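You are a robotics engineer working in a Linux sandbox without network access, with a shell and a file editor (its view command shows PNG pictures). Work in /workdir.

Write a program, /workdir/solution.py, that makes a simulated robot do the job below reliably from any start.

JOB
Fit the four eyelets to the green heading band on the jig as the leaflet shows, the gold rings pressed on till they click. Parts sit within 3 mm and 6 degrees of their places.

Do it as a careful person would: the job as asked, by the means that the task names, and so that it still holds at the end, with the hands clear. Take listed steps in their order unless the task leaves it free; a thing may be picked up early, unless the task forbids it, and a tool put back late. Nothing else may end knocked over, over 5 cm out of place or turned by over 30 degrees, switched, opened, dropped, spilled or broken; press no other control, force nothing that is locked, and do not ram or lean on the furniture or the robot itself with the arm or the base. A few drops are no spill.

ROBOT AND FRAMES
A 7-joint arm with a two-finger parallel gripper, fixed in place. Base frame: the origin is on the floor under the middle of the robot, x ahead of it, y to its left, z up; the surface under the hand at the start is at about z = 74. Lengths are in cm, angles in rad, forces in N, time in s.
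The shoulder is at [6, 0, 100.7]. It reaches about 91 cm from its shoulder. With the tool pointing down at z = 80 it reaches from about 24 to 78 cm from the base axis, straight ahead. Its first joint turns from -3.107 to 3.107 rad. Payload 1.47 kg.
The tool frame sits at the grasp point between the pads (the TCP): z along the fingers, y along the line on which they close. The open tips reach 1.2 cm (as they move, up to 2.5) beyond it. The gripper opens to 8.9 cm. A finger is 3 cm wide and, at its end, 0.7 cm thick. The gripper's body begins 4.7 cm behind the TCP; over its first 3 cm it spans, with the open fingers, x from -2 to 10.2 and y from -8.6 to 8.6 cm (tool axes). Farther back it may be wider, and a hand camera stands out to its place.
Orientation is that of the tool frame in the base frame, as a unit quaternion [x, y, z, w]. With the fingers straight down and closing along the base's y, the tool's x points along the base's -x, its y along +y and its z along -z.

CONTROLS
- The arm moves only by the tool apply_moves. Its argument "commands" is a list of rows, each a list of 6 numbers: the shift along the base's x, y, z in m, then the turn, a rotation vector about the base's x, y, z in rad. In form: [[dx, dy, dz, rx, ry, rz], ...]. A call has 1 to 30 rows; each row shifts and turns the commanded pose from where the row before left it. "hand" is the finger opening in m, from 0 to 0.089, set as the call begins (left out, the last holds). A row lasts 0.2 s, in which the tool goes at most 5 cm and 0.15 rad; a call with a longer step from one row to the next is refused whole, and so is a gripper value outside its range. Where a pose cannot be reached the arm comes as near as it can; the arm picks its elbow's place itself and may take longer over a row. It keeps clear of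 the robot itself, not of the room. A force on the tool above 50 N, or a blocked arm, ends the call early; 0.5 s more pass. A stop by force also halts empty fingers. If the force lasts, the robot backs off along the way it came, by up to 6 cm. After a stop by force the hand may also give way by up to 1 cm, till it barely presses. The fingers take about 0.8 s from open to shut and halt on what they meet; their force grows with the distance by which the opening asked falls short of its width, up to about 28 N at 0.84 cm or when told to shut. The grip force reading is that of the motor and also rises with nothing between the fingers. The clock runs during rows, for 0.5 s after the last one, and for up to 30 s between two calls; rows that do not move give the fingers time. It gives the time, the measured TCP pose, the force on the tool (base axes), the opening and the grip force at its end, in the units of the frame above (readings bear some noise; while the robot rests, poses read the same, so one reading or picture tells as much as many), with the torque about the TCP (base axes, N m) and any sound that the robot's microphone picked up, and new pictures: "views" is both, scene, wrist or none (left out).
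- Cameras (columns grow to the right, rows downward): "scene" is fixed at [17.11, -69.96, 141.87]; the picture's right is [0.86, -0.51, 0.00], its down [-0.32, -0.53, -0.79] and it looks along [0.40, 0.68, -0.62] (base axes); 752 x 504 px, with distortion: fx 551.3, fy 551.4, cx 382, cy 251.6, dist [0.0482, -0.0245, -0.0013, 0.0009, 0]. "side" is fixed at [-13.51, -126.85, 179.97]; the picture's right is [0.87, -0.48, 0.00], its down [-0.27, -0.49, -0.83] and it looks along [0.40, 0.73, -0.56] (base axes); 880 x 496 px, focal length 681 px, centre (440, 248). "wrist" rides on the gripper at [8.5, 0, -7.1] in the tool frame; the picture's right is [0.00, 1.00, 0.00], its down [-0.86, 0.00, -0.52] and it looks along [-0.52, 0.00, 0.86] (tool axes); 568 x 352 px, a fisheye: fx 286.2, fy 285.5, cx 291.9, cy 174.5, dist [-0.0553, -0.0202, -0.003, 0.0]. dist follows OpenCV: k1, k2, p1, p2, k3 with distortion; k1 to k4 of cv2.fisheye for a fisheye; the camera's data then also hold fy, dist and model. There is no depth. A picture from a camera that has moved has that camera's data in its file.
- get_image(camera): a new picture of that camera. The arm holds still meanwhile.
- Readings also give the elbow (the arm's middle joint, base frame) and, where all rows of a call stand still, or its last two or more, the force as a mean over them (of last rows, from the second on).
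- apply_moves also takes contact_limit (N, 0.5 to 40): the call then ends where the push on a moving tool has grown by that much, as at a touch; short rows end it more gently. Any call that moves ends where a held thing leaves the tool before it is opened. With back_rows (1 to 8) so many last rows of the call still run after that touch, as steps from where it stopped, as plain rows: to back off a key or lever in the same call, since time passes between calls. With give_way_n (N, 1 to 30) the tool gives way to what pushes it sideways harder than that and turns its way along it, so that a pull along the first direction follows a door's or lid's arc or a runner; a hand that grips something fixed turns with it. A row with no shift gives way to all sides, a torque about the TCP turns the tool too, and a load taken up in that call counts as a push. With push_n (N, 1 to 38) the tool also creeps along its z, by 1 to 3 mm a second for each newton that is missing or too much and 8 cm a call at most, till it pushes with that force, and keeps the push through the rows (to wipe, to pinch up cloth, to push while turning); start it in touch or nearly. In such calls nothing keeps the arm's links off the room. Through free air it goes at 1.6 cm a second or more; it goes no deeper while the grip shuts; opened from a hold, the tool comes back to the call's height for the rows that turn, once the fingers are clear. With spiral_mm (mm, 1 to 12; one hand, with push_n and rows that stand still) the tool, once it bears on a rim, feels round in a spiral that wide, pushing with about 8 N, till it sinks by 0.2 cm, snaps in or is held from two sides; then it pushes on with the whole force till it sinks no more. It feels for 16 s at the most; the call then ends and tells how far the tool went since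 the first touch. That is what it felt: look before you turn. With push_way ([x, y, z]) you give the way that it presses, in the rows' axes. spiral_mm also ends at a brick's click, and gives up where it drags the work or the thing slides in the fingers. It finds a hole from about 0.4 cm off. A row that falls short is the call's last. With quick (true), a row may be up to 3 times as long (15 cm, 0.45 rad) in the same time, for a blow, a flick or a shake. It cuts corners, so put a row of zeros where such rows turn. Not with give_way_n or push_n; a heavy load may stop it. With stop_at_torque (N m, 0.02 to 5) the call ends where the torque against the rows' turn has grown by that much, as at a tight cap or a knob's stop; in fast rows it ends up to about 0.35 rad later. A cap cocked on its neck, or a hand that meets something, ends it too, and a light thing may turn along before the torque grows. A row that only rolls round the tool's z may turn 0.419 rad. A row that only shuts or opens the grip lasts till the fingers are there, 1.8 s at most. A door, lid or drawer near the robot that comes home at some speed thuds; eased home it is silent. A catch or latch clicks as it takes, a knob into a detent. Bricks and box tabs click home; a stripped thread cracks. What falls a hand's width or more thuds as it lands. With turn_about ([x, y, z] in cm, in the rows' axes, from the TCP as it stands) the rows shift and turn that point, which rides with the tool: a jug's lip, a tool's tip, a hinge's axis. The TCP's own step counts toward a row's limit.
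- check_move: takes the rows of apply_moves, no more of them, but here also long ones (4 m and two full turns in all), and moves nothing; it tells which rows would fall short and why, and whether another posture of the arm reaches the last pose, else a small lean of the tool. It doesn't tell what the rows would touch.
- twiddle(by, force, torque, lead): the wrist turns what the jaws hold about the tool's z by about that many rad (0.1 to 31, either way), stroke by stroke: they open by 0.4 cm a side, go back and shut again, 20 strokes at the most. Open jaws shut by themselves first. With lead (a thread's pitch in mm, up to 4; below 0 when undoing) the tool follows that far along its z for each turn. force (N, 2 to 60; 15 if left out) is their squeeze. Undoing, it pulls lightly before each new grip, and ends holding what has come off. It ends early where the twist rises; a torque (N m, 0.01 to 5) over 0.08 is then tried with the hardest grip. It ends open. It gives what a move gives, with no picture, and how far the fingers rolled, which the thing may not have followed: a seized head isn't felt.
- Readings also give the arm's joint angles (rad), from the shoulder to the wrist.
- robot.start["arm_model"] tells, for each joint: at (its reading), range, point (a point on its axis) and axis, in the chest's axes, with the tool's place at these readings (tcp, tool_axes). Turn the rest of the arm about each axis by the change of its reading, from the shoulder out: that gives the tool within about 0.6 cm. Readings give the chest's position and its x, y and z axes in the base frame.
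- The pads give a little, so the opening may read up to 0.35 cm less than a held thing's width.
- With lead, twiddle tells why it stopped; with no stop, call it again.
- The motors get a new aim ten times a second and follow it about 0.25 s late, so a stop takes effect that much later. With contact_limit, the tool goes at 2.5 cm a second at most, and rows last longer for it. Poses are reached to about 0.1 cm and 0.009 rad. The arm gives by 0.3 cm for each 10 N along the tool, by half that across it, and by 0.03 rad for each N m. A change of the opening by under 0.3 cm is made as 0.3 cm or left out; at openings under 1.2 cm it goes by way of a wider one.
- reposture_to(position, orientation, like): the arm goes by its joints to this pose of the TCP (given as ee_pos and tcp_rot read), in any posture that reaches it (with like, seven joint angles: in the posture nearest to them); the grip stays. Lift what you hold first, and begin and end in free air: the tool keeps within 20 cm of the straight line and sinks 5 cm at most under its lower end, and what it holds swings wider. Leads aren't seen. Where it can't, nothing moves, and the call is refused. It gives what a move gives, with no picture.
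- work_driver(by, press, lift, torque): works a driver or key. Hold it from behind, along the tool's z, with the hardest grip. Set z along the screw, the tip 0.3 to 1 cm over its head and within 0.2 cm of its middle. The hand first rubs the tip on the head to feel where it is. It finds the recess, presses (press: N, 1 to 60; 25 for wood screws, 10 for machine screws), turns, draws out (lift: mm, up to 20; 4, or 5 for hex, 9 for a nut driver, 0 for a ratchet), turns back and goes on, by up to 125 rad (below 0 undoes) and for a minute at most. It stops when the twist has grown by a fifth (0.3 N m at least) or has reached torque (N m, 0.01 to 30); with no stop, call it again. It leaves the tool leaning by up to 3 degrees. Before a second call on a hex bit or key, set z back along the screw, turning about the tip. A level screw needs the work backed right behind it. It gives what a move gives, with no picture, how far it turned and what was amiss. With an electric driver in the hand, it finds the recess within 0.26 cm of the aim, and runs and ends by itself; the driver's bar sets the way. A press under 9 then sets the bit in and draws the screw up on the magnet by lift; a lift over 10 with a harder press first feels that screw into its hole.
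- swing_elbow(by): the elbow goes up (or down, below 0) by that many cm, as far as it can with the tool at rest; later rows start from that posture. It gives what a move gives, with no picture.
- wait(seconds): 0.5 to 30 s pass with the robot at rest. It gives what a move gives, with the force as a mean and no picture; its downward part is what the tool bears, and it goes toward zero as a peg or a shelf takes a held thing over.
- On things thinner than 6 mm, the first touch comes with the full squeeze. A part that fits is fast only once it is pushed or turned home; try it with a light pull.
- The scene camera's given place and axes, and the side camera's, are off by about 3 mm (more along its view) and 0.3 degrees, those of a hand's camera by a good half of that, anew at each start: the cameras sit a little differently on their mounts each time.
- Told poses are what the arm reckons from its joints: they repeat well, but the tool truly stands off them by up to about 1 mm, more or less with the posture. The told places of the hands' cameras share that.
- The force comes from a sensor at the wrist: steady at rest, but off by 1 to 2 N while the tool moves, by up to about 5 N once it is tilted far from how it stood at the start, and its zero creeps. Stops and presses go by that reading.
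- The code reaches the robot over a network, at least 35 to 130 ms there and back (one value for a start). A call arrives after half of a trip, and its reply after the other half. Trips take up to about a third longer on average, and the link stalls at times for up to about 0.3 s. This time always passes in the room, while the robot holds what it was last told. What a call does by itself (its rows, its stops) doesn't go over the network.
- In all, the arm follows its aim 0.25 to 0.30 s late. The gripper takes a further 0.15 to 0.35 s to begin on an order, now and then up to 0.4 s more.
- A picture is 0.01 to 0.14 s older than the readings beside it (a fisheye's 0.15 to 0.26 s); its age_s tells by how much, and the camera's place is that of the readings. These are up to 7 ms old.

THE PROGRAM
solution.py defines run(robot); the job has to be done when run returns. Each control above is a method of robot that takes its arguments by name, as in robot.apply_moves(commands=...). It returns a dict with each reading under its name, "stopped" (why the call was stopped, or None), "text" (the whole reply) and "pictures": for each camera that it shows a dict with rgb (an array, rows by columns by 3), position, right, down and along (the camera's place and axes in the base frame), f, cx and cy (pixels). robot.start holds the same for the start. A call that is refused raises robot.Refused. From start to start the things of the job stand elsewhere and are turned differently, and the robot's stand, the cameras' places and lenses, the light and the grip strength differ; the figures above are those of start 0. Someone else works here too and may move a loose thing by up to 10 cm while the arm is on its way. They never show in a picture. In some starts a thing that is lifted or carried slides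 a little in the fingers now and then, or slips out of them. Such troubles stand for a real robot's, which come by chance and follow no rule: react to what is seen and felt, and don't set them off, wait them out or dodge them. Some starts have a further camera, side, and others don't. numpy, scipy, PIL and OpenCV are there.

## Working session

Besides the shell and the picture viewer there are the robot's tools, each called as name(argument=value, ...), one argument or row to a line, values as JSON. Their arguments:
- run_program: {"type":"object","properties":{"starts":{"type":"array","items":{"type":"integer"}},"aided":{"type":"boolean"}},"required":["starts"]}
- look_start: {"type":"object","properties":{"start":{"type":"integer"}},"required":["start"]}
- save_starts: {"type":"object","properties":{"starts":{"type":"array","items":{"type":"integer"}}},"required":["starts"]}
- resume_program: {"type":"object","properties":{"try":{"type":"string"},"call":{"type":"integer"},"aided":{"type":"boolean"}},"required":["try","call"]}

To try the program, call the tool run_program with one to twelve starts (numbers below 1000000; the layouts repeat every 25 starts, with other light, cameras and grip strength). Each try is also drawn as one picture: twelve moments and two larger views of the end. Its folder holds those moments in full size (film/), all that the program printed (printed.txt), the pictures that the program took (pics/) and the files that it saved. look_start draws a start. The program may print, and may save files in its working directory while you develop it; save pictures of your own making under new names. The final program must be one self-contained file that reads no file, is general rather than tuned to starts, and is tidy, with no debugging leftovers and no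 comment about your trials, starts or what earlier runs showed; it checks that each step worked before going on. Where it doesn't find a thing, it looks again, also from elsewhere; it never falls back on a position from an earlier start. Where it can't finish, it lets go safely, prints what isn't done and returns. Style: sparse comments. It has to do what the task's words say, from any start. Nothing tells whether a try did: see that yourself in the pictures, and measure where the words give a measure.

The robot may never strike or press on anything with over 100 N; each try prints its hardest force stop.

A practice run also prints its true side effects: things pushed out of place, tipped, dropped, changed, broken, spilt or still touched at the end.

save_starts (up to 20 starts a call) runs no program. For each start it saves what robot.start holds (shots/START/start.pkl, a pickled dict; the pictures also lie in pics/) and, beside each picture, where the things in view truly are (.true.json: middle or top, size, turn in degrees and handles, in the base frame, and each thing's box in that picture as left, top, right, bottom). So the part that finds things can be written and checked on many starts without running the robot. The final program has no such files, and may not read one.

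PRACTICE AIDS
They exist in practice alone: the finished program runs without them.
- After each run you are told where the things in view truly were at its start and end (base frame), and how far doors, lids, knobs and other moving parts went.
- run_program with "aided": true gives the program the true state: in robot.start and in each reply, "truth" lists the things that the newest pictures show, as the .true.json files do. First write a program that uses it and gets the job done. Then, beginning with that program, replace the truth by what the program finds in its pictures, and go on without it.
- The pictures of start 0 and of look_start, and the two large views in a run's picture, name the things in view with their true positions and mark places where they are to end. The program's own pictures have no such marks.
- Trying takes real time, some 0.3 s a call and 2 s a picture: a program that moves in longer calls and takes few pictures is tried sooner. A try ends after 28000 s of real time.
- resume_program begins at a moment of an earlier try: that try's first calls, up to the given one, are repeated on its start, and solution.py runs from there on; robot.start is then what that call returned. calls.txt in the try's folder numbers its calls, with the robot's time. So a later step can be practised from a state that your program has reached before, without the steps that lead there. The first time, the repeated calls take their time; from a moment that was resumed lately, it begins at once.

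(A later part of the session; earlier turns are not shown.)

```bash
cd /workdir && sed -n 1,420p src/f_job.py
```

```text
# ---------------------------------------------------------------- the job

TRAVEL_H = 4.6
HOVER_H = 3.3
FLUSH = 0.0
BAND_TOP = FLANGE_H + BAND_SIZE[2]
REST_OFFSET = 13.0
PRESS_OPENING = 2.5
BACK_LEAN, TOPPLE = -0.62, 1.95


@dataclass(eq=False)
class Part:
    name: str
    shape: Shape
    colour: str      # by which it is spotted from afar
    contrast: float  # how clearly it has to stand out
    width: float     # where it is gripped
    squeeze: float   # by how much the opening asked for falls short of that
    depths: tuple    # heights of the finger tips over its underside, the best first
    reaches: tuple   # the edge searches that suit it where it lies
    waist: float     # the height down to which the pads have to cover its side

    @property
    def opening(self):
        return self.width + 1.3

    def grip_pose(self, frame, depth, lean):
        """Leaning pads take the part nearer to their lower corners."""
        inset = max(0.35, (self.waist - depth) / (abs(np.tan(lean)) + 1e-6))
        ahead = np.sign(lean) * max(1.5 * np.cos(lean) - inset, 0)
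        return tips_at(frame @ level([ahead, 0, depth]), self.width, lean)

    def pieces(self):
        if self.shape is HOLES:
            return slab_pieces(BAND_SIZE)
        return [np.vstack([circle(24) * r + UP * h for r, h in np.vstack(self.shape.sections)])]


COLLAR_RING = Part("collar ring", COLLAR, "white", 0.45, 2 * BARREL_R, np.inf, (FLANGE_H + 0.1,), (10, 6, 3, 3, 0, 0), 0.75)
GOLD_RING = Part("gold ring", GOLD, "gold", 0.28, 2 * RING_R, np.inf, (-0.2, FLUSH), (10, 6, 3, 2, 2), 0.15)
HEADING_BAND = Part("heading band", HOLES, "green", 0.45, BAND_SIZE[1], 0.45, (-0.5, FLUSH), (14, 10, 6, 3, 2, 2), 0.15)
OVERTURNED = {COLLAR_RING: replace(COLLAR_RING, shape=COLLAR.overturned(), width=2 * RING_R, depths=(0.7,), waist=1.0),
              GOLD_RING: replace(GOLD_RING, shape=GOLD.overturned(), depths=(0.2,), waist=0.45)}


def tips_at(frame, opening, lean=0.0):
    """The tool's pose with the lowest corners of its finger tips level with the frame."""
    axes = tool_axes(0, lean)
    return frame @ Pose(axes, UP * 1.5 * abs(np.sin(lean)) - axes[:, 2] * tip_reach(opening))


def backed_off(tool, by):
    """The tool moved up as steeply as it can without shifting towards either finger."""
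    way = UP - tool.R[:, 1] * tool.R[2, 1]
    return tool.shifted(by * way / norm(way))


def across_hems(pose):
    """The band as the fingers meet it. The hand leans only a little, so that a pad gets down to the lower hem."""
    slope = np.arcsin(pose.R[2, 1])
    excess = slope - np.clip(slope, -0.22, 0.22)
    width = BAND_SIZE[1] * np.cos(excess) + BAND_SIZE[2] * abs(np.sin(excess))
    frame = pose @ Pose(turn([-excess, 0, 0]), 0 * UP) @ level(-UP * BAND_SIZE[1] / 2 * abs(np.sin(excess)))
    return replace(HEADING_BAND, width=width), frame


class Job:
    def __init__(self, robot):
        self.robot, self.arm, self.room = robot, Arm(robot), Room()
        self.gains = white_balance(robot.start["pictures"]["wrist"]["rgb"])
        self.fixed_cameras = [name for name in robot.start["pictures"] if name != "wrist"]
        self.eye = self.arm.tool.inv()(robot.start["pictures"]["wrist"]["position"])
        self.mount = None
        self.held = self.hold = None
        self.failed_grips = []
        self.collars, self.band_laid, self.clicked = set(), False, set()

    # ---- looking and travelling

    def look(self, camera="wrist"):
        picture = self.robot.get_image(camera=camera)["pictures"][camera]
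        return View(picture, self.gains, self.mount, self.arm.reply) if camera == "wrist" else View(picture)

    def seat(self, station, height=0.0):
        return self.room.jig([station, 0, height])

    def is_free(self, tool, opening):
        return (self.arm.spare_reach(tool) > 0.8 and abs(self.arm.spin(tool)) < 2.3
                and tool(body_points(opening))[:, 2].min() > self.room.table_z + 2.5
                and self.room.clearance(tool(hand_points(opening))) > 0.3)

    def travel(self, goal, opening=None):
        """Go up, across and down to the goal, round the leaflet if it is in the way."""
        arm = self.arm
        hand = hand_points(max(arm.opening, opening or 0))

        def raised(tool):
            return tool.shifted(UP * max(0, self.room.table_z + TRAVEL_H - tool(hand)[:, 2].min()))

        def drawn_in(tool, by):
            out = (tool.p - arm.shoulder) * [1, 1, 0]
            return tool.shifted(-out / norm(out) * np.clip(norm(out) - 40, 0, by))

        def clearance(route):
            poses = [pose for a, b in zip(route, route[1:]) for pose in arm.between(a, b, 2.0)]
            return min(self.room.clearance(pose(hand)) for pose in poses)

        start, end = raised(arm.aim), raised(goal)
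        if start.p[2] > arm.aim.p[2] + 0.1:
            arm.go(start, step=1.5)
        routes = [[start, end]] + [[start, drawn_in(start, by), drawn_in(end, by), end] for by in (10, 20, 35)]
        enough = min(3.0, *(self.room.clearance(pose(hand)) - 0.1 for pose in (start, end)))
        route = max(routes, key=lambda r: min(clearance(r), enough))
        arm.go(*route[1:], goal, step=3.0 if self.held else 4.5, opening=opening)

    def untwist(self):
        if self.arm.twisted:
            bearing = self.arm.bearing(self.arm.tool.p)
            self.travel(Pose(tool_axes(bearing), self.arm.ahead(bearing, 44, self.room.table_z + 18)))
            self.arm.untwist()

    def look_at(self, point, height, heading=None):
        """A picture with the finger tips that high over the point."""
        self.untwist()
        spins = (0, 0.4, -0.4, 0.8, -0.8, 1.4, -1.4) if heading is None else (heading - self.arm.bearing(point),)
        for back, spin, lean in product((0, 4, 9), spins, (0, 0.3, 0.55, 0.8)):
            frame = level(point + UP * height, self.arm.bearing(point) + spin) @ level([-back, 0, 0])
            tool = tips_at(frame, 0, lean)
            if self.is_free(tool, FULL_OPEN) and self.arm.spare_reach(tool) > 2:
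                self.travel(tool, FULL_OPEN)
                return self.look()
        raise Mishap("a place could not be looked at")

    def overview(self, bearing, distance=52.0):
        self.untwist()
        place = self.arm.ahead(bearing, distance, self.room.table_z + 30)
        self.travel(Pose(tool_axes(bearing, 0.7), place), FULL_OPEN)
        return self.look()

    def views_around(self):
        """Pictures from ever more places."""
        yield self.look()
        for distance, bearing in product((52.0, 36.0), (0.0, 0.6, -0.6)):
            yield from map(self.look, self.fixed_cameras)
            yield self.overview(bearing, distance)

    # ---- getting to know the table

    def survey(self):
        room = self.room
        views = [self.look()] + [self.overview(bearing) for bearing in (-0.4, 0.6, 0.0)]
        fixed = [self.look(name) for name in self.fixed_cameras]
        room.outline = find_table(views + fixed, room.table_z)
        room.leaflet = find_leaflet(views[1:], room.table_z) or find_leaflet(fixed, room.table_z)
        room.jig = find_jig(views + fixed + [self.overview(0.0, 38.0)]) or find_jig(list(self.views_around()))
        if room.jig is None:
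            raise Mishap("the jig was not found")
        self.touch_jig()
        views = [self.look_at(self.seat(station), height, heading) for heading, station, height in
                 ((1.5, 0, 11), (1.5, 10, 5), (0, 10, 5), (0, 0, 12), (0, -10, 5), (-1.5, -10, 5), (-1.5, 0, 11))]
        jig, mount, quality = calibrate(views, room.jig)
        if quality < 0.6:
            raise Mishap("the jig's pegs could not be measured")
        room.jig, self.mount = jig, mount

    def touch_jig(self):
        room = self.room
        tool = tips_at(level(room.jig.p), 0)
        self.travel(tool.shifted(UP * HOVER_H), opening=0)
        if not (self.arm.feel(tool.shifted(UP * 0.6), 3, 0.4) or self.arm.feel(tool.shifted(-UP * 1.5), 2.5, 0.08)):
            raise Mishap("the jig was not felt")
        room.jig = room.jig.shifted(UP * (self.arm.tool.p[2] - tool.p[2]))
        room.table_z = room.jig.p[2] - JIG_SIZE[2]

    # ---- taking a part

    def filled_seats(self, part):
        if part is COLLAR_RING:
            return [self.seat(station) for station in self.collars]
        return [self.seat(station, BAND_TOP) for station in self.clicked]

    def loose_rings(self, part, view):
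        """Where the view shows rings that aren't fitted yet."""
        return [spot for spot in find_rings(view, part.colour, self.room.table_z + 1.2, part.contrast)
                if self.room.inside_table(spot) > 1.5 and self.room.off_leaflet(spot) > 0
                and all(norm(np.cross(seat + 0.4 * UP - spot, view.pose.p - spot)) > 1.5 * norm(view.pose.p - spot)
                        for seat in self.filled_seats(part))]

    def measure_ring(self, part, views, spot):
        """The fit of the ring that the last view shows at the spot, or else nearest to it."""
        spots = [s for s in self.loose_rings(part, views[-1]) if norm((s - spot)[:2]) < 14] + [spot]
        spots.sort(key=lambda s: 3.0 if s is spot else norm((s - spot)[:2]))
        return next(filter(None, (self.fit_ring(part, views, s) for s in spots[:2])), None)

    def fit_ring(self, part, views, spot):
        """Tries the ring in several stances, either way up. Drops views that the last one has outdated."""
        sight = views[-1].pose.p - spot
        stances = [np.eye(3)] + [turn(turn(UP * a) @ [0.45, 0, 0]) for a in np.arange(5) * 0.4 * np.pi]
        guesses = [(shape, Pose(R, spot + sight / sight[2] * rise - R[:, 2] * 0.5))
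                   for shape, rise, R in product((part.shape, OVERTURNED[part].shape), (-0.4, 1.2), stances)]

        def doubt(fit):
            sunk = self.room.table_z - fit.shape.lowest(fit.pose)
            return 0.5 * max(0, sunk - 0.3) + 0.1 * fit.pose.tilt

        def best(views, guesses):
            return best_of((fit_free(shape, views, pose, reaches=part.reaches) for shape, pose in guesses), doubt)

        fit = best(views[-1:], guesses)
        if len(views) > 1:
            joint = best(views, [(fit.shape, fit.pose)] + guesses)
            if joint.quality > fit.quality - 0.2:
                fit = joint
            else:
                del views[:-1]
        if fit.pose.tilt < 0.08:
            fit = fit_level(fit.shape, views, level(fit.pose.p), rise=1.0, reaches=part.reaches)
        fitted = any(norm(fit.pose.p - seat) < 0.7 for seat in self.filled_seats(part))
        return fit if fit.quality > 0.4 and not fitted else None

    def plan_grip(self, part, frames, leans, views):
        """Of the part's equivalent frames, the one that is best to grip, and the tool's pose for it."""
        arm, room = self.arm, self.room
        plans = [(frame, part.grip_pose(frame, depth, lean), abs(lean) + 2 * (depth != part.depths[0]))
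                 for frame, lean, depth in product(frames, leans, part.depths)]
        plans = [p for p in plans if arm.spare_reach(p[1]) > 0.8 and abs(arm.spin(p[1])) < 2.3]
        if plans:
            hand = hand_points(part.opening)
            costs = np.array([
                cost + 0.1 * arm.spin(tool) ** 2 + 0.3 * tool.angle_to(arm.tool)
                + 0.2 * max(0, 3 - arm.spare_reach(tool)) + 0.5 * max(0, 2.5 - room.clearance(tool(hand)))
                + sum(3 * ramp(tool.angle_to(other), 0.6, 0.2) for other in self.failed_grips
                      if norm(tool.p - other.p) < 4)
                for _, tool, cost in plans])
            itself = frames[0](part.pieces())
            for margin, weight in ((0.1, 8.0), (0.7, 1.0)):
                tips = np.array([tool(finger_points(part.width, part.opening, margin)) for _, tool, _ in plans])
                costs += weight * np.maximum(room.heights(tips, views, itself) - tips[..., 2], 0).max(axis=1)
            for frame, tool, _ in (plans[index] for index in np.argsort(costs)):
                if all(self.is_free(backed_off(tool, rise), part.opening) for rise in (0, 3.5)):
                    return frame, tool
        raise Mishap(f"a {part.name} lies where it can't be gripped")

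    def approach_ring(self, part, spot):
        """Hover over the ring near the spot till a fresh picture confirms the grip."""
        views, above = [self.look_at(spot, 8.0)], None
        for _ in range(6):
            fit = self.measure_ring(part, views, spot)
            if fit is None:
                return None
            lying, spot = part if fit.shape is part.shape else OVERTURNED[part], fit.pose(0.5 * UP)
            frames = [Pose(aligning(UP, fit.pose.axis) @ turn(UP * (self.arm.bearing(spot) + spin)), fit.pose.p)
                      for spin in np.radians(np.arange(-130, 131, 10))]
            frame, tool = self.plan_grip(lying, frames, np.arange(-3, 12) / 10, views)
            hover, above = above, backed_off(tool, 3.5)
            if hover and len(views) > 1 and norm(above.p - hover.p) < 1 and above.angle_to(hover) < 0.3:
                return lying, frame, tool
            self.travel(above, lying.opening)
            views = views[-2:] + [self.look()]
        return None

    def find_ring(self, part, first):
        tried, trouble = [], f"no loose {part.name} was found"
        for view in self.views_around():
            for spot in first + self.loose_rings(part, view):
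                if sum(norm(spot - other) < 3 for other in tried) < 2:
                    tried.append(spot)
                    try:
                        found = self.approach_ring(part, spot)
                    except Mishap as mishap:
                        found, trouble = None, str(mishap)
                    if found:
                        return found
        raise Mishap(trouble)

    def take_band(self):
        z = self.room.table_z + REST_H + BAND_SIZE[2]
        guess = next(filter(None, (find_band([view], z) for view in self.views_around())), None)
        views = [self.look_at(guess.p, 15.0)] if guess else []
        guess = guess and find_band(views, z)
        if guess is None:
            raise Mishap("the heading band was not found")
        pose = guess.shifted(-UP * BAND_SIZE[2])
        for height in (7.0, 3.5, None):
            fit = fit_free(BAND, views, pose, twist=(0.3, 0.3, 0.1), reaches=HEADING_BAND.reaches)
            if min(fit.quality, fit_level(BAND, views[-1:], fit.pose, 0.05, reaches=(2,)).quality) < 0.55:
                raise Mishap("the heading band could not be measured")
            pose = fit.pose
            part, frame = across_hems(pose)
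            _, tool = self.plan_grip(part, [frame, frame @ level([0, 0, 0], np.pi)], [0.0], views)
            if height:
                self.travel(backed_off(tool, height), part.opening)
                views.append(self.look())
        try:
            self.grip(part, pose, tool)
        except Mishap:
            if not self.holding and abs(pose.R[2, 1]) > 0.15:
                self.drag_uphill(pose)
            raise

    def drag_uphill(self, band):
        """Hook the fingers into the inner holes of a leaning band and draw its lower hem free."""
        uphill = level(band.p, band.heading + np.sign(band.R[2, 1]) * np.pi / 2)
        tool = tips_at(level(uphill([-0.7, 0, 0]), wrap(uphill.heading, np.pi)), FULL_OPEN)
        self.travel(tool.shifted(UP * HOVER_H), FULL_OPEN)
        self.arm.feel(tool, 3.0, 0.25)
        self.arm.feel(self.arm.tool.shifted(4 * uphill.R[:, 0] + 0.2 * UP), 5.0, 0.3)

    def grip(self, part, frame, tool):
        arm = self.arm
        self.failed_grips.append(tool)
        arm.settle(backed_off(tool, 1.8))
        if arm.feel(tool, 3.0, 0.2):
            if norm(arm.tool.p - tool.p) > part.waist - part.depths[0] + 0.1:
                raise Mishap(f"the fingers met something beside a {part.name}")
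            arm.go(arm.tool.shifted(UP * (tip_reach(part.width) - tip_reach(part.opening) + 0.05)))
        arm.set_opening(max(0, part.width - part.squeeze))
        if abs(arm.opening - part.width) > 0.4:
            arm.set_opening(max(part.opening, arm.opening + 0.5))
            raise Mishap(f"the grip on a {part.name} failed")
        self.held, hold = part, arm.tool.inv() @ frame
        self.hold = Pose(hold.R, hold.p * [1, 0, 1])
        self.check_hold(resting=True)
        arm.go(arm.aim.shifted(UP * 1.5), step=0.5)
        self.failed_grips.pop()

    @property
    def holding(self):
        return self.held is not None and self.arm.opening > self.held.width - 0.35

    def check_hold(self, resting=False):
        """Measure how the part sits between the fingers; gives the picture and how far the part has shifted."""
        part, hold, tool = self.held, self.hold, self.arm.tool
        if not self.holding:
            raise Mishap(f"a {part.name} slipped out of the fingers")
        view = self.look()

        def fit(sink, start=(0, 0)):
            def place(values, _):
                return tool @ Pose(turn([0, values[3], values[4]]) @ hold.R, hold.p + values[:3])
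            return fit_outline(part.shape, [view], place, [0.6, 0.1, sink, 0.3, 0.01],
                               start=[start[0], 0, 0, start[1], 0])

        # Depth shows poorly, so it is left free only once the part is seen to have shifted.
        best = fit(1e-3)
        if not resting and (abs(best.values[0]) > 0.15 or abs(best.values[3]) > 0.05 or best.quality < 0.45):
            best = best_of(fit(0.4, start) for start in product((0, -0.5, 0.5), (0, -0.3, 0.3)))
        if best.quality > 0.3:
            self.hold = tool.inv() @ best.pose
        elif not resting:
            raise Mishap(f"a {part.name} could not be made out between the fingers")
        return view, norm(self.hold.p - hold.p) + 2 * self.hold.angle_to(hold)

    # ---- putting a part down

    def carrying(self, pose):
        """The tool's pose that brings the held part to this pose."""
        return pose @ self.hold.inv()

    def height_over(self, target):
        return (self.arm.tool @ self.hold).p[2] - target.p[2]

    def release(self):
        part, self.held = self.held, None
        self.arm.ease_off()
        self.arm.set_opening(part.opening)

    def let_go(self):
        """Set down whatever is held on what lies under it, and lift the hand clear."""
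        arm = self.arm
        if self.holding:
            if arm.push < 3:
                arm.feel(arm.aim.shifted(-UP * (self.height_over(level(UP * self.room.table_z)) + 0.5)), step=0.25)
            self.release()
        self.held = None
        arm.rise(np.clip(self.room.table_z + 10 - arm.tool.p[2], 0, 6), 1.2)

    def bring_over(self, target, height, marker=None):
        """Carry the part to just over the target, checking its hold and, by the marker, the target."""
        for _ in range(3):
            hover = target.shifted(UP * HOVER_H)
            if marker:
                eye = self.carrying(hover)(self.eye) - hover.p
                hover = hover.shifted(-target.R[:, 0] * (4.8 - HOVER_H * (eye @ target.R[:, 0]) / eye[2]))
            self.travel(self.carrying(hover))
            view, change = self.check_hold()
            if change < 0.4:
                break
        if marker:
            seen = fit_level(marker, [view], level(at_height(target.p, self.room.jig.p[2])), 0.2, reaches=(5, 3, 0, 0))
            if seen.quality > 0.6 and norm(seen.values[:2]) < 0.3:
                target = target.shifted(seen.values[:3])
        self.arm.settle(self.carrying(target.shifted(UP * height)))
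        return target

    def put_onto(self, target, entry, enough, marker=None):
        """Lower the part over what stands entry high on the target, till it is less than enough above it."""
        arm = self.arm
        for _ in range(3):
            exact = self.bring_over(target, entry + 0.45, marker)
            arm.feel(self.carrying(exact.shifted(-UP * 0.3)))
            for options in (dict(give_way_n=1.5), dict(spiral_mm=5)):
                if self.holding and self.height_over(target) > enough:
                    arm.press(7, **options)
            if self.height_over(target) < max(enough, entry - 0.35):
                return self.release()
            arm.ease_off()
        raise Mishap(f"a {self.held.name} would not go on")

    def ring_target(self, point):
        for spin in (0, 0.5, -0.5, 1, -1, 1.6, -1.6):
            target = level(point, self.arm.bearing(point) + spin)
            if self.is_free(self.carrying(target), self.held.opening):
                return target
        raise Mishap(f"a {self.held.name} sits too far askew in the fingers")

    def bare_place(self):
        """A place with nothing but table round it, facing sideways, where the hand can lie nearly flat."""
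```

```bash
cd /workdir && sed -n 421,900p src/f_job.py; cat debug.py; cat build.sh lg.sh mr.sh; cat tmp/drop.py
```

```text
        arm, z = self.arm, self.room.table_z
        view = self.look_at(arm.ahead(0, 38, z), 25.0)
        areas = box_points((-7, -5, 0), (4, 5, 0), 0.5), box_points((-17, -9, 0), (17, 9, 0), 0.7)
        places = [level(arm.ahead(bearing, 34, z), bearing + np.pi / 2) for bearing in np.arange(-7, 8) / 10]
        return max(places, key=lambda place: sum(view.share("table", place(area)).mean() for area in areas))

    def turn_over(self, part, spot):
        """Set the ring down on a bare place, tip it past upright there and let it topple."""
        place = self.bare_place()
        found = self.approach_ring(part, spot)
        if found is None:
            raise Mishap(f"a {part.name} was lost from sight")
        lying = found[0]
        self.grip(*found)
        self.bring_over(place, 1.0)
        self.let_go()
        tool = lying.grip_pose(place, FLUSH, BACK_LEAN)
        self.travel(tool.shifted(UP * TRAVEL_H))
        self.grip(lying, place, tool)
        self.travel(self.carrying(place @ Pose(turn([0, -TOPPLE, 0]), UP * (RING_R + TRAVEL_H))))
        self.let_go()

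    # ---- the leaflet's steps

    def state_of(self, station, view):
        """What lies uppermost at that peg: peg, collar, band, gold, or else a muddle with or without the band."""
        def share(colour, radius, height):
            return np.mean(view.share(colour, self.seat(station, height) + radius * circle(24)) > 0.5)

        def sits(shape, least, height=0.0, finest=0):
            fit = fit_level(shape, [view], level(self.seat(station, height)), reaches=(6, 3, finest, finest))
            return fit.quality > least and norm(fit.values[:2]) < 0.3

        green = share("green", 2.5, BAND_TOP)
        if green > 0.15:
            if sits(GOLD, 0.4, BAND_TOP, 2):
                return "gold"
            return "band" if green > 0.85 and sits(RIM, 0.72) else "band muddle"
        if share("wood", 2.0, 0) > 0.85:
            return "peg"
        return "collar" if sits(RIM, 0.72) and sits(FLANGE, 0.62) else "muddle"

    def inspect(self):
        """The stations by their states; an unclear one gets a second, closer look."""
        stations = defaultdict(set)
        for pair in sorted((STATIONS[:2], STATIONS[2:]), key=lambda p: norm(self.seat(p[0]) - self.arm.tool.p)):
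            view = self.look_at(self.seat(np.mean(pair)), 9.0)
            for station in pair:
                state = self.state_of(station, view)
                if "muddle" in state:
                    state = self.state_of(station, self.look_at(self.seat(station), 7.0))
                stations[state].add(station)
        return stations

    def place_ring(self, part, vacant, muddled):
        """Put a ring, from a muddled station if there is one, on the farthest vacant station."""
        lying, frame, tool = self.find_ring(part, [self.seat(station) for station in muddled])
        if lying is not part:
            return self.turn_over(part, frame.p)
        vacant = vacant or {station for station in muddled if norm(self.seat(station) - frame.p) < 5.5}
        if not vacant:
            raise Mishap(f"no peg is seen to be ready for a {part.name}")
        station = max(vacant, key=lambda s: norm(self.seat(s) - frame.p))
        self.grip(part, frame, tool)
        if part is COLLAR_RING:
            self.put_onto(self.ring_target(self.seat(station)), PEG_H, 0.25, PEG)
        else:
            self.put_onto(self.ring_target(self.seat(station, BAND_TOP)), COLLAR_H - BAND_TOP, 0.34, RIM)

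    def move_band(self, onto_collars):
        """Lay the band over the collars, or else back on its rest, where it can be taken squarely."""
        self.take_band()
        heading = (self.arm.tool @ self.hold).heading
        heading += wrap(self.room.jig.heading - heading, np.pi)
        if onto_collars and abs(self.hold.axis[1]) < 0.05:
            self.put_onto(level(self.seat(0, FLANGE_H), heading), COLLAR_H - FLANGE_H, 0.35)
        else:
            rest = max((self.room.jig([0, side * REST_OFFSET, 0]) for side in (-1, 1)), key=norm)
            self.bring_over(level(rest, heading), 2.5)
            self.let_go()

    def press_home(self, station, spin):
        """Press the gold ring that lies on its collar from above, ever harder, till it clicks."""
        arm, point = self.arm, self.seat(station, BAND_TOP + GOLD_H + 0.6)
        tool = tips_at(level(point, arm.bearing(point) + spin), PRESS_OPENING)
        self.travel(tool.shifted(UP * 1.5), PRESS_OPENING)
        arm.settle(tool)
        before = arm.clicks
        if arm.feel(tool.shifted(-UP), 3, 0.1):
            for _ in range(16):
                if arm.clicks > before or arm.push > 42 or arm.bear_down(tool, 0.22):
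                    break
        if arm.clicks > before:
            self.clicked.add(station)
        arm.rise(2.0)
        return station in self.clicked

    def advance(self):
        """Look at the jig and take the step that is due; true once the job is seen to be done."""
        if self.mount is None:
            self.survey()
        showing, every = self.inspect(), set(STATIONS)
        banded = showing["band"] | showing["gold"]
        self.band_laid = banded == every or self.band_laid and bool(self.clicked or len(banded) >= 2)
        self.collars = every if self.band_laid else showing["collar"]
        self.clicked -= showing["band"]
        if self.clicked == every:
            if showing["gold"] != every:
                raise Mishap("a gold ring that clicked is not seen in its place")
            return True
        if self.band_laid and showing["gold"] - self.clicked:
            station = min(showing["gold"] - self.clicked)
            if not any(self.press_home(station, spin) for spin in (0, 1.2)):
                self.turn_over(GOLD_RING, self.seat(station))
        elif self.band_laid:
            self.place_ring(GOLD_RING, showing["band"], every - banded - self.clicked)
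        elif self.collars == every or banded or showing["band muddle"]:
            self.move_band(onto_collars=self.collars == every)
        else:
            self.place_ring(COLLAR_RING, showing["peg"], showing["muddle"])
        return False

    def missing(self):
        count = len(STATIONS)
        return (f"{count - len(self.collars)} collar rings are not on their pegs, "
                f"the band is {'on' if self.band_laid else 'not on'} the jig, "
                f"{count - len(self.clicked)} gold rings are not pressed home")


def run(robot):
    job, done, troubles = Job(robot), False, []
    for _ in range(40):
        try:
            done, troubles = job.advance(), []
        except (Mishap, robot.Refused) as mishap:
            troubles.append(str(mishap))
            job.let_go()
        if done or len(troubles) == 6:
            break
    job.let_go()
    job.arm.move(job.arm.aim.shifted(UP * 6), opening=FULL_OPEN)
    if done:
        print("All four eyelets are fitted and have clicked.")
    else:
        print(f"Not done: {job.missing()} ({troubles[-1] if troubles else 'a step could not be confirmed'}).")


import time as _t
np.set_printoptions(precision=2, suppress=True, linewidth=200)
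_LOG=open('log.txt','w'); _J=[]; _S=[]; _TRUE=[]
def _f(x):
    if isinstance(x,Pose): return f'P{x.p} ax{x.axis} h{x.heading:.2f}'
    if isinstance(x,Fit): return f'F({_f(x.pose)} {_f(x.shape)} v{x.values} q{x.quality:.2f} a{x.accuracy:.2f})'
    if isinstance(x,Part): return x.name
    if isinstance(x,(Shape,Slab)): return ([k for k,v in globals().items() if v is x]+['OVERTURNED'])[0]
    if isinstance(x,dict): return str({k:sorted(v) for k,v in x.items() if v})
    if isinstance(x,View): return f'V{getattr(x,"n","")}'
    if isinstance(x,(list,tuple)): return '['+', '.join(map(_f,x[:4]))+']' if len(x)<8 else '[..]'
    if isinstance(x,float): return f'{x:.2f}'
    if isinstance(x,(Job,Arm)): return ''
    return str(x)[:60]
def _log(*a): print(f'{_J[0].arm.reply["time_s"]:6.1f}',*a,file=_LOG,flush=True)
def _wrap(cls,name,args=True,extra=None):
    fn=getattr(cls,name)
    def w(*a,**k):
        try: r=fn(*a,**k)
        except Exception as e:
            _log(name,'RAISED',repr(e)[:150])
            if name in('advance','approach_ring'): _S.append(f'{_J[0].arm.reply["time_s"]:.0f}s '+('SLIP' if 'left the tool' in str(e) else str(e)[:45]))
            raise
        if name in('turn_over','drag_uphill'): _S.append(f'{_J[0].arm.reply["time_s"]:.0f}s {name}')
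        _log(name,*(map(_f,a) if args else []),k if args and k else '','->',_f(r),extra(*a) if extra else ''); return r
    setattr(cls,name,w)
_st=lambda a,*_:f'| {a.reply["ee_pos"]} F{a.reply["wrist_force"]} w{a.opening} g{a.reply["grip_force"]} {a.reply.get("heard","")}'
for n in ('feel','press','set_opening','bear_down','untwist'): _wrap(Arm,n,True,_st)
for n in ('advance','move_band','drag_uphill','measure_ring','inspect','press_home','let_go','loose_rings','turn_over','bare_place'):
    if hasattr(Job,n): _wrap(Job,n)
_wrap(Job,'plan_grip',False); _wrap(Job,'approach_ring',False)
_wrap(Job,'put_onto',True,lambda j,t,*_:f'h={j.height_over(t):.2f} J{j.arm.reply["joint angles"]}')
_gr=Job.grip
def _grip(self,part,frame,tool):
    c=frame([0,0,part.shape.height/2]); T=[t for t in _TRUE if isinstance(t,dict)]
    t=min(T,key=lambda t:norm(c-t['centre'])) if T else None
    _log('GRIP',part.name,_f(part.shape),c,f't{np.degrees(frame.tilt):.0f}','true',t and (t['centre'],t.get('tilt')),'hold',_f(tool.inv()@frame))
    return _gr(self,part,frame,tool)
Job.grip=_grip
_wrap(Job,'check_hold',True,lambda j,*_:_f(j.hold)+f' w{j.arm.opening} last {_f(_LAST[0])}')
_wrap(Job,'survey',True,lambda j:f'jig {_f(j.room.jig)} leaf {_f(j.room.leaflet)} mount {j.mount.p} table {j.room.outline.min(0)} {j.room.outline.max(0)}')
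_LAST=[None]; _fo=fit_outline
def fit_outline(*a,**k):
    _LAST[0]=_fo(*a,**k); return _LAST[0]
_fl=fit_level
def fit_level(*a,**k):
    r=_fl(*a,**k); _log('    fit_level',_f(a[0]),_f(a[1]),r.values[:3],f'{r.quality:.2f}'); return r
import pickle as _pk
_lk=Job.look; _N=[0]; _META=[]
def _look(self,camera='wrist'):
    gi=self.robot.get_image; T=[]
    class _R:
        def get_image(_,camera): T.append(gi(camera=camera)); return T[0]
    rb,self.robot=self.robot,_R()
    try: v=_lk(self,camera)
    finally: self.robot=rb
    _TRUE[:]=T[0].get('truth') or []
    _N[0]+=1; v.n=f'{_N[0]}{camera[:2]}'
    _META.append(dict(n=_N[0],camera=camera,reply={k:x for k,x in self.arm.reply.items() if k in('ee_pos','tcp_rot','grip_width','time_s')},gains=self.gains,truth=list(_TRUE),mount=self.mount and (self.mount.R,self.mount.p)))
    return v
Job.look=_look
_send=Arm.send
def _snd(self,rows,opening=None,**o):
    f0=self.reply['wrist_force'][2]; r=_send(self,rows,opening,**o)
    if self.reply.get('heard'): _S.append(f'{self.reply["heard"]}{f0:.0f}')
    if (r and 'contact_limit' not in o) or self.reply.get('heard'): _log('   STOP/HEARD',r,_st(self))
    if 'out of reach' in self.reply['text']: _log('   SHORT',self.reply['text'].split('out of reach')[1][30:160].split(chr(10))[0],self.reply['joint angles'],_st(self))
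    return r
Arm.send=_snd
_init=Job.__init__
def _i(self,r): _init(self,r); _J.append(self)
Job.__init__=_i
_run=run
def run(robot):
    t=_t.process_time()
    try: _run(robot)
    finally:
        _pk.dump(_META,open('meta.pkl','wb')); print('; '.join(_S)[:420],f'cpu {_t.process_time()-t:.0f}')
cd /workdir; cat src/*.py > solution.py; [ "$1" = clean ] || cat debug.py >> solution.py; python3 -m py_compile solution.py
# lg.sh run t0 t1 [width]
grep -v "fit_level\|loose_rings\|plan_grip\|bear_down" /workdir/runs/$1/log.txt | awk -v a=$2 -v b=$3 '$1>=a && $1<=b' | sed 's/stopped in row \([0-9]*\): the force on the tool changed[^|]*/touch\1 /; s/  */ /g; s/\[ /[/g; s/ \]/]/g' | cut -c1-${4:-200}
# mr.sh run t0 t1 : ring measurements
awk -v a=$2 -v b=$3 '$1>=a && $1<=b' /workdir/runs/$1/log.txt | grep "measure\|DROP\|GRIP\|RAISED\|turn_over\|inspect" | grep -v "advance\|put_onto" | sed 's/  */ /g; s/\[ /[/g; s/ \]/]/g; s/measure_ring [a-z]* ring/MR/; s/ v\[[^]]*\]//; s/wr//g; s/ h-\?0\.[0-9]* / /; s/hold P.*//' | cut -c1-${4:-140}

# practice harness: lets parts fall at random points of a carry
_PLAN={'collar ring':3,'heading band':1,'gold ring':2}; _RNG=[]; _CARRY=[False]
_snd0=Arm.send
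def _snd2(self,rows,opening=None,**o):
    job=_J[0]
    if not _RNG: _RNG.append(np.random.default_rng(int(self.robot.start['pictures']['scene']['rgb'].sum())))
    if _CARRY[0] and job.held and len(rows)>4 and not o and norm(np.array(rows)[:,:2].sum(0))>0.03 and _PLAN.get(job.held.name,0)>0 and (job.held.shape is HOLES or _RNG[0].random()<0.7):
        _PLAN[job.held.name]-=1; k=int(_RNG[0].integers(0,len(rows)-2))
        if k: _snd0(self,rows[:k])
        _snd0(self,rows[k:k+4],job.held.opening); _snd0(self,[self.STILL]*2,0)
        _log('DROP',job.held.name,k,len(rows)); _S.append('D'+job.held.name[0])
        return 'the held thing left the tool'
    return _snd0(self,rows,opening,**o)
Arm.send=_snd2
_po=Job.put_onto
def _po2(self,*a):
    _CARRY[0]=True
    try: return _po(self,*a)
    finally: _CARRY[0]=False
Job.put_onto=_po2
```

resume_program(
  try="022_start58",
  call=223,
  aided=true,
)

```text
start 58: the program ran to its end; ended at 462 s after 69 calls; force stops 0; side effects: none; picture: runs/023_start58/film.png
truly, at the start (base frame, cm): collar ring middle [53.9, 37.5, 75.4], turned 149.0 degrees; collar ring middle [56.4, 52.0, 75.5], turned 127.0 degrees; collar ring middle [72.7, 35.0, 74.7], turned 78.0 degrees; collar ring middle [59.9, 62.1, 74.7], turned 33.0 degrees; heading band middle [68.2, 10.0, 75.8], turned -90.0 degrees; face ring middle [55.2, -21.5, 75.3], turned -90.0 degrees; face ring middle [55.1, -30.1, 75.3], turned -96.0 degrees; face ring middle [64.3, -20.4, 75.3], turned -96.0 degrees; face ring middle [63.8, -30.6, 75.3], turned -89.0 degrees
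truly, at the end (base frame, cm): collar ring middle [55.2, 5.0, 76.2], turned 118.0 degrees; collar ring middle [55.2, 15.0, 76.2], turned 99.0 degrees; collar ring middle [55.2, -5.0, 76.2], turned 97.0 degrees; collar ring middle [55.2, 25.0, 76.2], turned -44.0 degrees; heading band middle [55.2, 10.0, 76.1], turned -90.0 degrees; face ring middle [55.2, -21.5, 75.3], turned -90.0 degrees; face ring middle [55.2, 25.0, 76.8], turned 3.0 degrees; face ring middle [64.3, -20.4, 75.3], turned -96.0 degrees; face ring middle [63.8, -30.6, 75.3], turned -89.0 degrees; eyelet leaflet middle [89.7, 7.0, 87.3], turned -80.0 degrees
383s drag_uphill; 383s the fingers met something beside a heading ba cpu 9
```

```bash
cd /workdir && sh lg.sh 023_start58 350 420 170; sh build.sh; cat tmp/drop.py >> solution.py
```

```text
 351.8 let_go -> None 
 357.4 inspect -> {'collar': [-15.0, -5.0, 5.0, 15.0]} 
 367.4 GRIP heading band HOLES [63.01 10.03 75.5] t27 true ([63.1, 10.0, 75.5], 26) hold P[0. 0. 1.38] ax[-0. -0.25 -0.97] h-0.00
 370.8 feel P[62.79 10.03 76.69] ax[0.22 -0. -0.98] h1.57 3.00 0.20 -> touch4 | [62.57, 10.02, 78.17] F[0.0, 0.4, 0.7] w7.19 g0.1 
 379.8 feel P[62.39 10.03 76.58] ax[0. 0. -1.] h-0.00 3.00 0.25 -> None | [62.33, 10.0, 76.6] F[0.0, 0.1, 0.1] w8.87 g0.0 
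 383.4 feel P[66.33 10. 76.8] ax[-0. -0. -1.] h0.00 5.00 0.30 -> None | [66.29, 10.01, 76.8] F[-0.2, 0.3, 0.1] w8.87 g0.1 
 383.4 drag_uphill P[63.09 10.03 75.34] ax[-0.45 0. 0.89] h1.57 -> None 
 383.4 move_band RAISED Mishap('the fingers met something beside a heading band')
 383.4 advance RAISED Mishap('the fingers met something beside a heading band')
 385.5 let_go -> None 
 389.9 inspect -> {'collar': [-15.0, -5.0, 5.0, 15.0]} 
 405.3 GRIP heading band HOLES [66.05 10.04 75.76] t0 true ([66.2, 10.0, 75.8], 0) hold P[-0. 0. 1.61] ax[0. -0. -1.] h3.14
 410.0 feel P[66.06 10.05 77.19] ax[-0.01 -0. -1.] h-1.57 3.00 0.20 -> None | [66.05, 10.07, 77.18] F[-0.2, 0.1, 0.2] w7.28 g0.1 
 411.6 set_opening 5.55 -> None | [66.05, 10.07, 77.19] F[-0.1, 0.0, 0.2] w6.0 g15.6 
 411.6 check_hold {'resting': True} -> [V15wr, 0.06] P[0.03 0.05 1.61] ax[0.01 -0. -1.] h3.14 w6.0 last F(P[65.99 10.03 75.58] ax[0.01 0. 1.] h1.57 HOLES v[0.01 0.05 0. -
 416.7 check_hold -> [V16wr, 0.05] P[0.02 0.1 1.61] ax[0. -0. -1.] h-3.14 w6.0 last F(P[55.08 10.06 79.19] ax[-0. -0. 1.] h1.57 HOLES v[-0. 0.04 0. 0. 0.] q0.88 a0.67)
```

run_program(
  starts=[51,54,50,53,56,59],
  aided=true,
)

```text
start 51: the program ran to its end; ended at 675 s after 443 calls; force stops 0; side effects: none; picture: runs/024_start51/film.png
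truly, at the start (base frame, cm): collar ring middle [45.9, 19.7, 74.7], turned -178.0 degrees; collar ring middle [63.8, 18.6, 75.6], turned 99.0 degrees; collar ring middle [68.9, 35.4, 74.7], turned -123.0 degrees; collar ring middle [88.6, 16.6, 74.7], turned 77.0 degrees; heading band middle [68.2, -10.0, 75.8], turned -90.0 degrees; face ring middle [55.2, -41.5, 75.3], turned -90.0 degrees; face ring middle [54.5, -50.7, 75.3], turned -91.0 degrees; face ring middle [64.3, -40.8, 75.3], turned -94.0 degrees; face ring middle [64.2, -49.8, 75.3], turned -96.0 degrees
truly, at the end (base frame, cm): collar ring middle [55.2, -25.1, 76.2], turned 110.0 degrees; collar ring middle [55.2, -5.0, 76.2], turned 99.0 degrees; collar ring middle [55.2, 5.0, 76.2], turned -130.0 degrees; collar ring middle [55.2, -15.0, 76.2], turned 47.0 degrees; heading band middle [55.2, -10.0, 76.1], turned -90.0 degrees; face ring middle [55.2, -25.1, 76.7], turned -3.0 degrees; face ring middle [55.2, -15.0, 76.7], turned -29.0 degrees; face ring middle [55.2, -5.0, 76.7], turned -17.0 degrees; face ring middle [55.2, 5.0, 76.7], turned -29.0 degrees; eyelet leaflet middle [87.4, -21.0, 87.3], turned -95.0 degrees
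All four eyelets are fitted and have clicked.
Dc; 70s SLIP; Dc; 96s SLIP; Dc; 121s SLIP; 218s the grip on a collar ring failed; Dh; 302s SLIP; Dg; 367s SLIP; Dg; 394s SLIP; snap20; snap18; 592s a gold ring would not go on; snap18; snap17 cpu 41

start 54: the program ran to its end; ended at 709 s after 484 calls; force stops 0; side effects: none; picture: runs/024_start54/film.png
truly, at the start (base frame, cm): collar ring middle [61.6, 49.1, 74.7], turned 48.0 degrees; collar ring middle [45.8, 32.8, 74.7], turned 20.0 degrees; collar ring middle [45.5, 15.1, 74.7], turned -50.0 degrees; collar ring middle [80.4, 37.6, 74.7], turned -55.0 degrees; heading band middle [68.2, 0.0, 75.8], turned -90.0 degrees; face ring middle [55.2, -31.5, 75.3], turned -90.0 degrees; face ring middle [54.7, -38.7, 75.3], turned -92.0 degrees; face ring middle [64.2, -31.8, 75.3], turned -90.0 degrees; face ring middle [64.2, -39.8, 75.3], turned -90.0 degrees
truly, at the end (base frame, cm): collar ring middle [55.2, 15.0, 76.2], turned 23.0 degrees; collar ring middle [55.1, -5.0, 76.2], turned -26.0 degrees; collar ring middle [55.1, -15.0, 76.2], turned 8.0 degrees; collar ring middle [55.2, 5.0, 76.2], turned -75.0 degrees; heading band middle [55.2, 0.1, 76.1], turned -90.0 degrees; face ring middle [55.1, -5.0, 76.7], turned 11.0 degrees; face ring middle [55.2, 5.0, 76.7], turned -66.0 degrees; face ring middle [55.2, 15.0, 76.7], turned -4.0 degrees; face ring middle [55.1, -15.0, 76.7], turned -101.0 degrees; eyelet leaflet middle [88.4, 5.2, 87.3], turned -79.0 degrees
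All four eyelets are fitted and have clicked.
Dc; 73s SLIP; Dc; 100s SLIP; Dc; 124s SLIP; 190s turn_over; Dh; 361s SLIP; Dg; 390s SLIP; snap25; Dg; 472s SLIP; snap18; snap20; 606s SLIP; 630s the grip on a gold ring failed; snap14 cpu 50

start 50: the program ran to its end; ended at 639 s after 462 calls; force stops 0; side effects: none; picture: runs/024_start50/film.png
truly, at the start (base frame, cm): collar ring middle [72.4, 28.0, 74.7], turned -176.0 degrees; collar ring middle [40.9, 36.4, 74.7], turned 6.0 degrees; collar ring middle [58.6, 46.5, 74.7], turned 36.0 degrees; collar ring middle [74.4, 40.4, 74.7], turned 58.0 degrees; heading band middle [68.2, 0.0, 75.8], turned -90.0 degrees; face ring middle [55.2, -32.7, 75.3], turned -80.0 degrees; face ring middle [55.2, -39.5, 75.3], turned -90.0 degrees; face ring middle [63.9, -30.4, 75.3], turned -94.0 degrees; face ring middle [64.2, -39.8, 75.3], turned -90.0 degrees
truly, at the end (base frame, cm): collar ring middle [55.2, 5.0, 76.2], turned -161.0 degrees; collar ring middle [55.2, 15.0, 76.2], turned -30.0 degrees; collar ring middle [55.2, -5.0, 76.2], turned -12.0 degrees; collar ring middle [55.2, -15.0, 76.2], turned 23.0 degrees; heading band middle [55.2, 0.0, 76.1], turned -90.0 degrees; face ring middle [55.2, 15.0, 76.7], turned 8.0 degrees; face ring middle [55.2, -15.0, 76.7], turned -37.0 degrees; face ring middle [55.2, 5.0, 76.7], turned -52.0 degrees; face ring middle [55.2, -5.0, 76.7], turned -32.0 degrees; eyelet leaflet middle [92.8, -10.2, 87.3], turned -88.0 degrees
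All four eyelets are fitted and have clicked.
Dc; 77s SLIP; Dc; 104s SLIP; Dc; 166s SLIP; 191s SLIP; Dh; 327s SLIP; snap22; Dg; 439s SLIP; Dg; 464s SLIP; snap24; snap23; snap17 cpu 47

start 53: the program ran to its end; ended at 848 s after 530 calls; force stops 1, the hardest at 54 N; side effects: none; picture: runs/024_start53/film.png
truly, at the start (base frame, cm): collar ring middle [37.4, 8.1, 74.7], turned 81.0 degrees; collar ring middle [72.9, 32.1, 74.7], turned 45.0 degrees; collar ring middle [65.5, 21.7, 75.5], turned -141.0 degrees; collar ring middle [54.5, 29.8, 75.6], turned -141.0 degrees; heading band middle [68.2, -10.0, 75.8], turned -90.0 degrees; face ring middle [54.9, -41.9, 75.3], turned -84.0 degrees; face ring middle [55.2, -49.5, 75.3], turned -90.0 degrees; face ring middle [64.3, -40.6, 75.3], turned -90.0 degrees; face ring middle [63.8, -47.9, 75.3], turned -91.0 degrees
truly, at the end (base frame, cm): collar ring middle [55.1, -25.0, 76.2], turned 37.0 degrees; collar ring middle [55.1, -5.0, 76.2], turned -7.0 degrees; collar ring middle [55.2, 5.0, 76.2], turned -106.0 degrees; collar ring middle [55.2, -15.0, 76.2], turned 160.0 degrees; heading band middle [55.2, -10.0, 76.1], turned -90.0 degrees; face ring middle [55.1, -25.0, 76.7], turned 74.0 degrees; face ring middle [55.1, -5.0, 76.7], turned -31.0 degrees; face ring middle [55.2, -15.0, 76.7], turned -22.0 degrees; face ring middle [55.2, 5.0, 76.7], turned -15.0 degrees; eyelet leaflet middle [88.3, -3.6, 87.3], turned -78.0 degrees
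All four eyelets are fitted and have clicked.
Dc; 87s SLIP; Dc; 184s SLIP; Dc; 221s SLIP; Dh; 323s SLIP; 357s drag_uphill; 357s the fingers met something beside a heading ba; Dg; 420s SLIP; Dg; 452s SLIP; 533s turn_over; 646s a gold ring would not go on; snap30; snap26; snap24; snap21 cpu 50

start 56: the program ran to its end; ended at 538 s after 409 calls; force stops 0; side effects: none; picture: runs/024_start56/film.png
truly, at the start (base frame, cm): collar ring middle [47.6, 25.6, 74.7], turned 60.0 degrees; collar ring middle [44.2, 35.8, 74.7], turned 81.0 degrees; collar ring middle [70.3, 26.4, 74.7], turned -40.0 degrees; collar ring middle [72.2, 35.1, 74.7], turned -129.0 degrees; heading band middle [68.2, 0.0, 75.8], turned -90.0 degrees; face ring middle [55.2, -32.3, 75.3], turned -84.0 degrees; face ring middle [55.2, -39.5, 75.3], turned -90.0 degrees; face ring middle [63.9, -31.9, 75.3], turned -99.0 degrees; face ring middle [64.0, -39.6, 75.3], turned -96.0 degrees
truly, at the end (base frame, cm): collar ring middle [48.4, -0.7, 74.7], turned 37.0 degrees; collar ring middle [50.4, -1.1, 76.2], turned 41.0 degrees; collar ring middle [55.2, -15.0, 76.2], turned -87.0 degrees; collar ring middle [55.2, -5.0, 76.2], turned -111.0 degrees; heading band middle [68.2, 0.0, 75.8], turned -90.0 degrees; face ring middle [55.2, -32.3, 75.3], turned -84.0 degrees; face ring middle [55.2, -39.5, 75.3], turned -90.0 degrees; face ring middle [63.9, -31.9, 75.3], turned -99.0 degrees; face ring middle [64.0, -39.6, 75.3], turned -96.0 degrees
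Not done: 2 collar rings are not on their pegs, the band is not on the jig, 4 gold rings are not pressed home (no loose collar ring was found).
Dc; 72s SLIP; Dc; 98s SLIP; Dc; 122s SLIP; 255s no loose collar ring was found; 313s no loose collar ring was found; 371s no loose collar ring was found; 426s no loose collar ring was found; 480s no loose collar ring was found; 535s no loose collar ring was found cpu 56

start 59: the program ran to its end; ended at 808 s after 570 calls; force stops 1, the hardest at 50 N; side effects: none; picture: runs/024_start59/film.png
truly, at the start (base frame, cm): collar ring middle [75.2, 34.4, 74.7], turned 36.0 degrees; collar ring middle [77.2, 25.8, 74.7], turned 97.0 degrees; collar ring middle [47.9, 2.4, 74.7], turned 162.0 degrees; collar ring middle [56.3, 25.4, 75.2], turned 15.0 degrees; heading band middle [68.2, 0.0, 75.8], turned -90.0 degrees; face ring middle [55.1, -33.0, 75.3], turned -93.0 degrees; face ring middle [55.2, -39.5, 75.3], turned -90.0 degrees; face ring middle [64.5, -33.2, 75.3], turned -94.0 degrees; face ring middle [64.2, -39.8, 75.3], turned -90.0 degrees
truly, at the end (base frame, cm): collar ring middle [55.2, 15.0, 76.2], turned 89.0 degrees; collar ring middle [55.2, -5.0, 76.2], turned 99.0 degrees; collar ring middle [55.2, 5.0, 76.2], turned 150.0 degrees; collar ring middle [55.1, -15.0, 76.2], turned -92.0 degrees; heading band middle [55.2, -0.1, 76.1], turned -90.0 degrees; face ring middle [55.2, 15.0, 76.7], turned 0.0 degrees; face ring middle [55.2, 5.0, 76.7], turned -13.0 degrees; face ring middle [55.1, -15.0, 76.7], turned -98.0 degrees; face ring middle [55.2, -5.0, 76.7], turned -85.0 degrees; eyelet leaflet middle [90.6, 0.8, 87.3], turned -90.0 degrees
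All four eyelets are fitted and have clicked.
Dc; 110s SLIP; Dc; 136s SLIP; Dc; 163s SLIP; Dh; 292s SLIP; snap28; snap23; Dg; 462s SLIP; Dg; 489s SLIP; 525s a gold ring slipped out of the fingers; snap18; 570s SLIP; 676s SLIP; 745s turn_over; snap18 cpu 55
```

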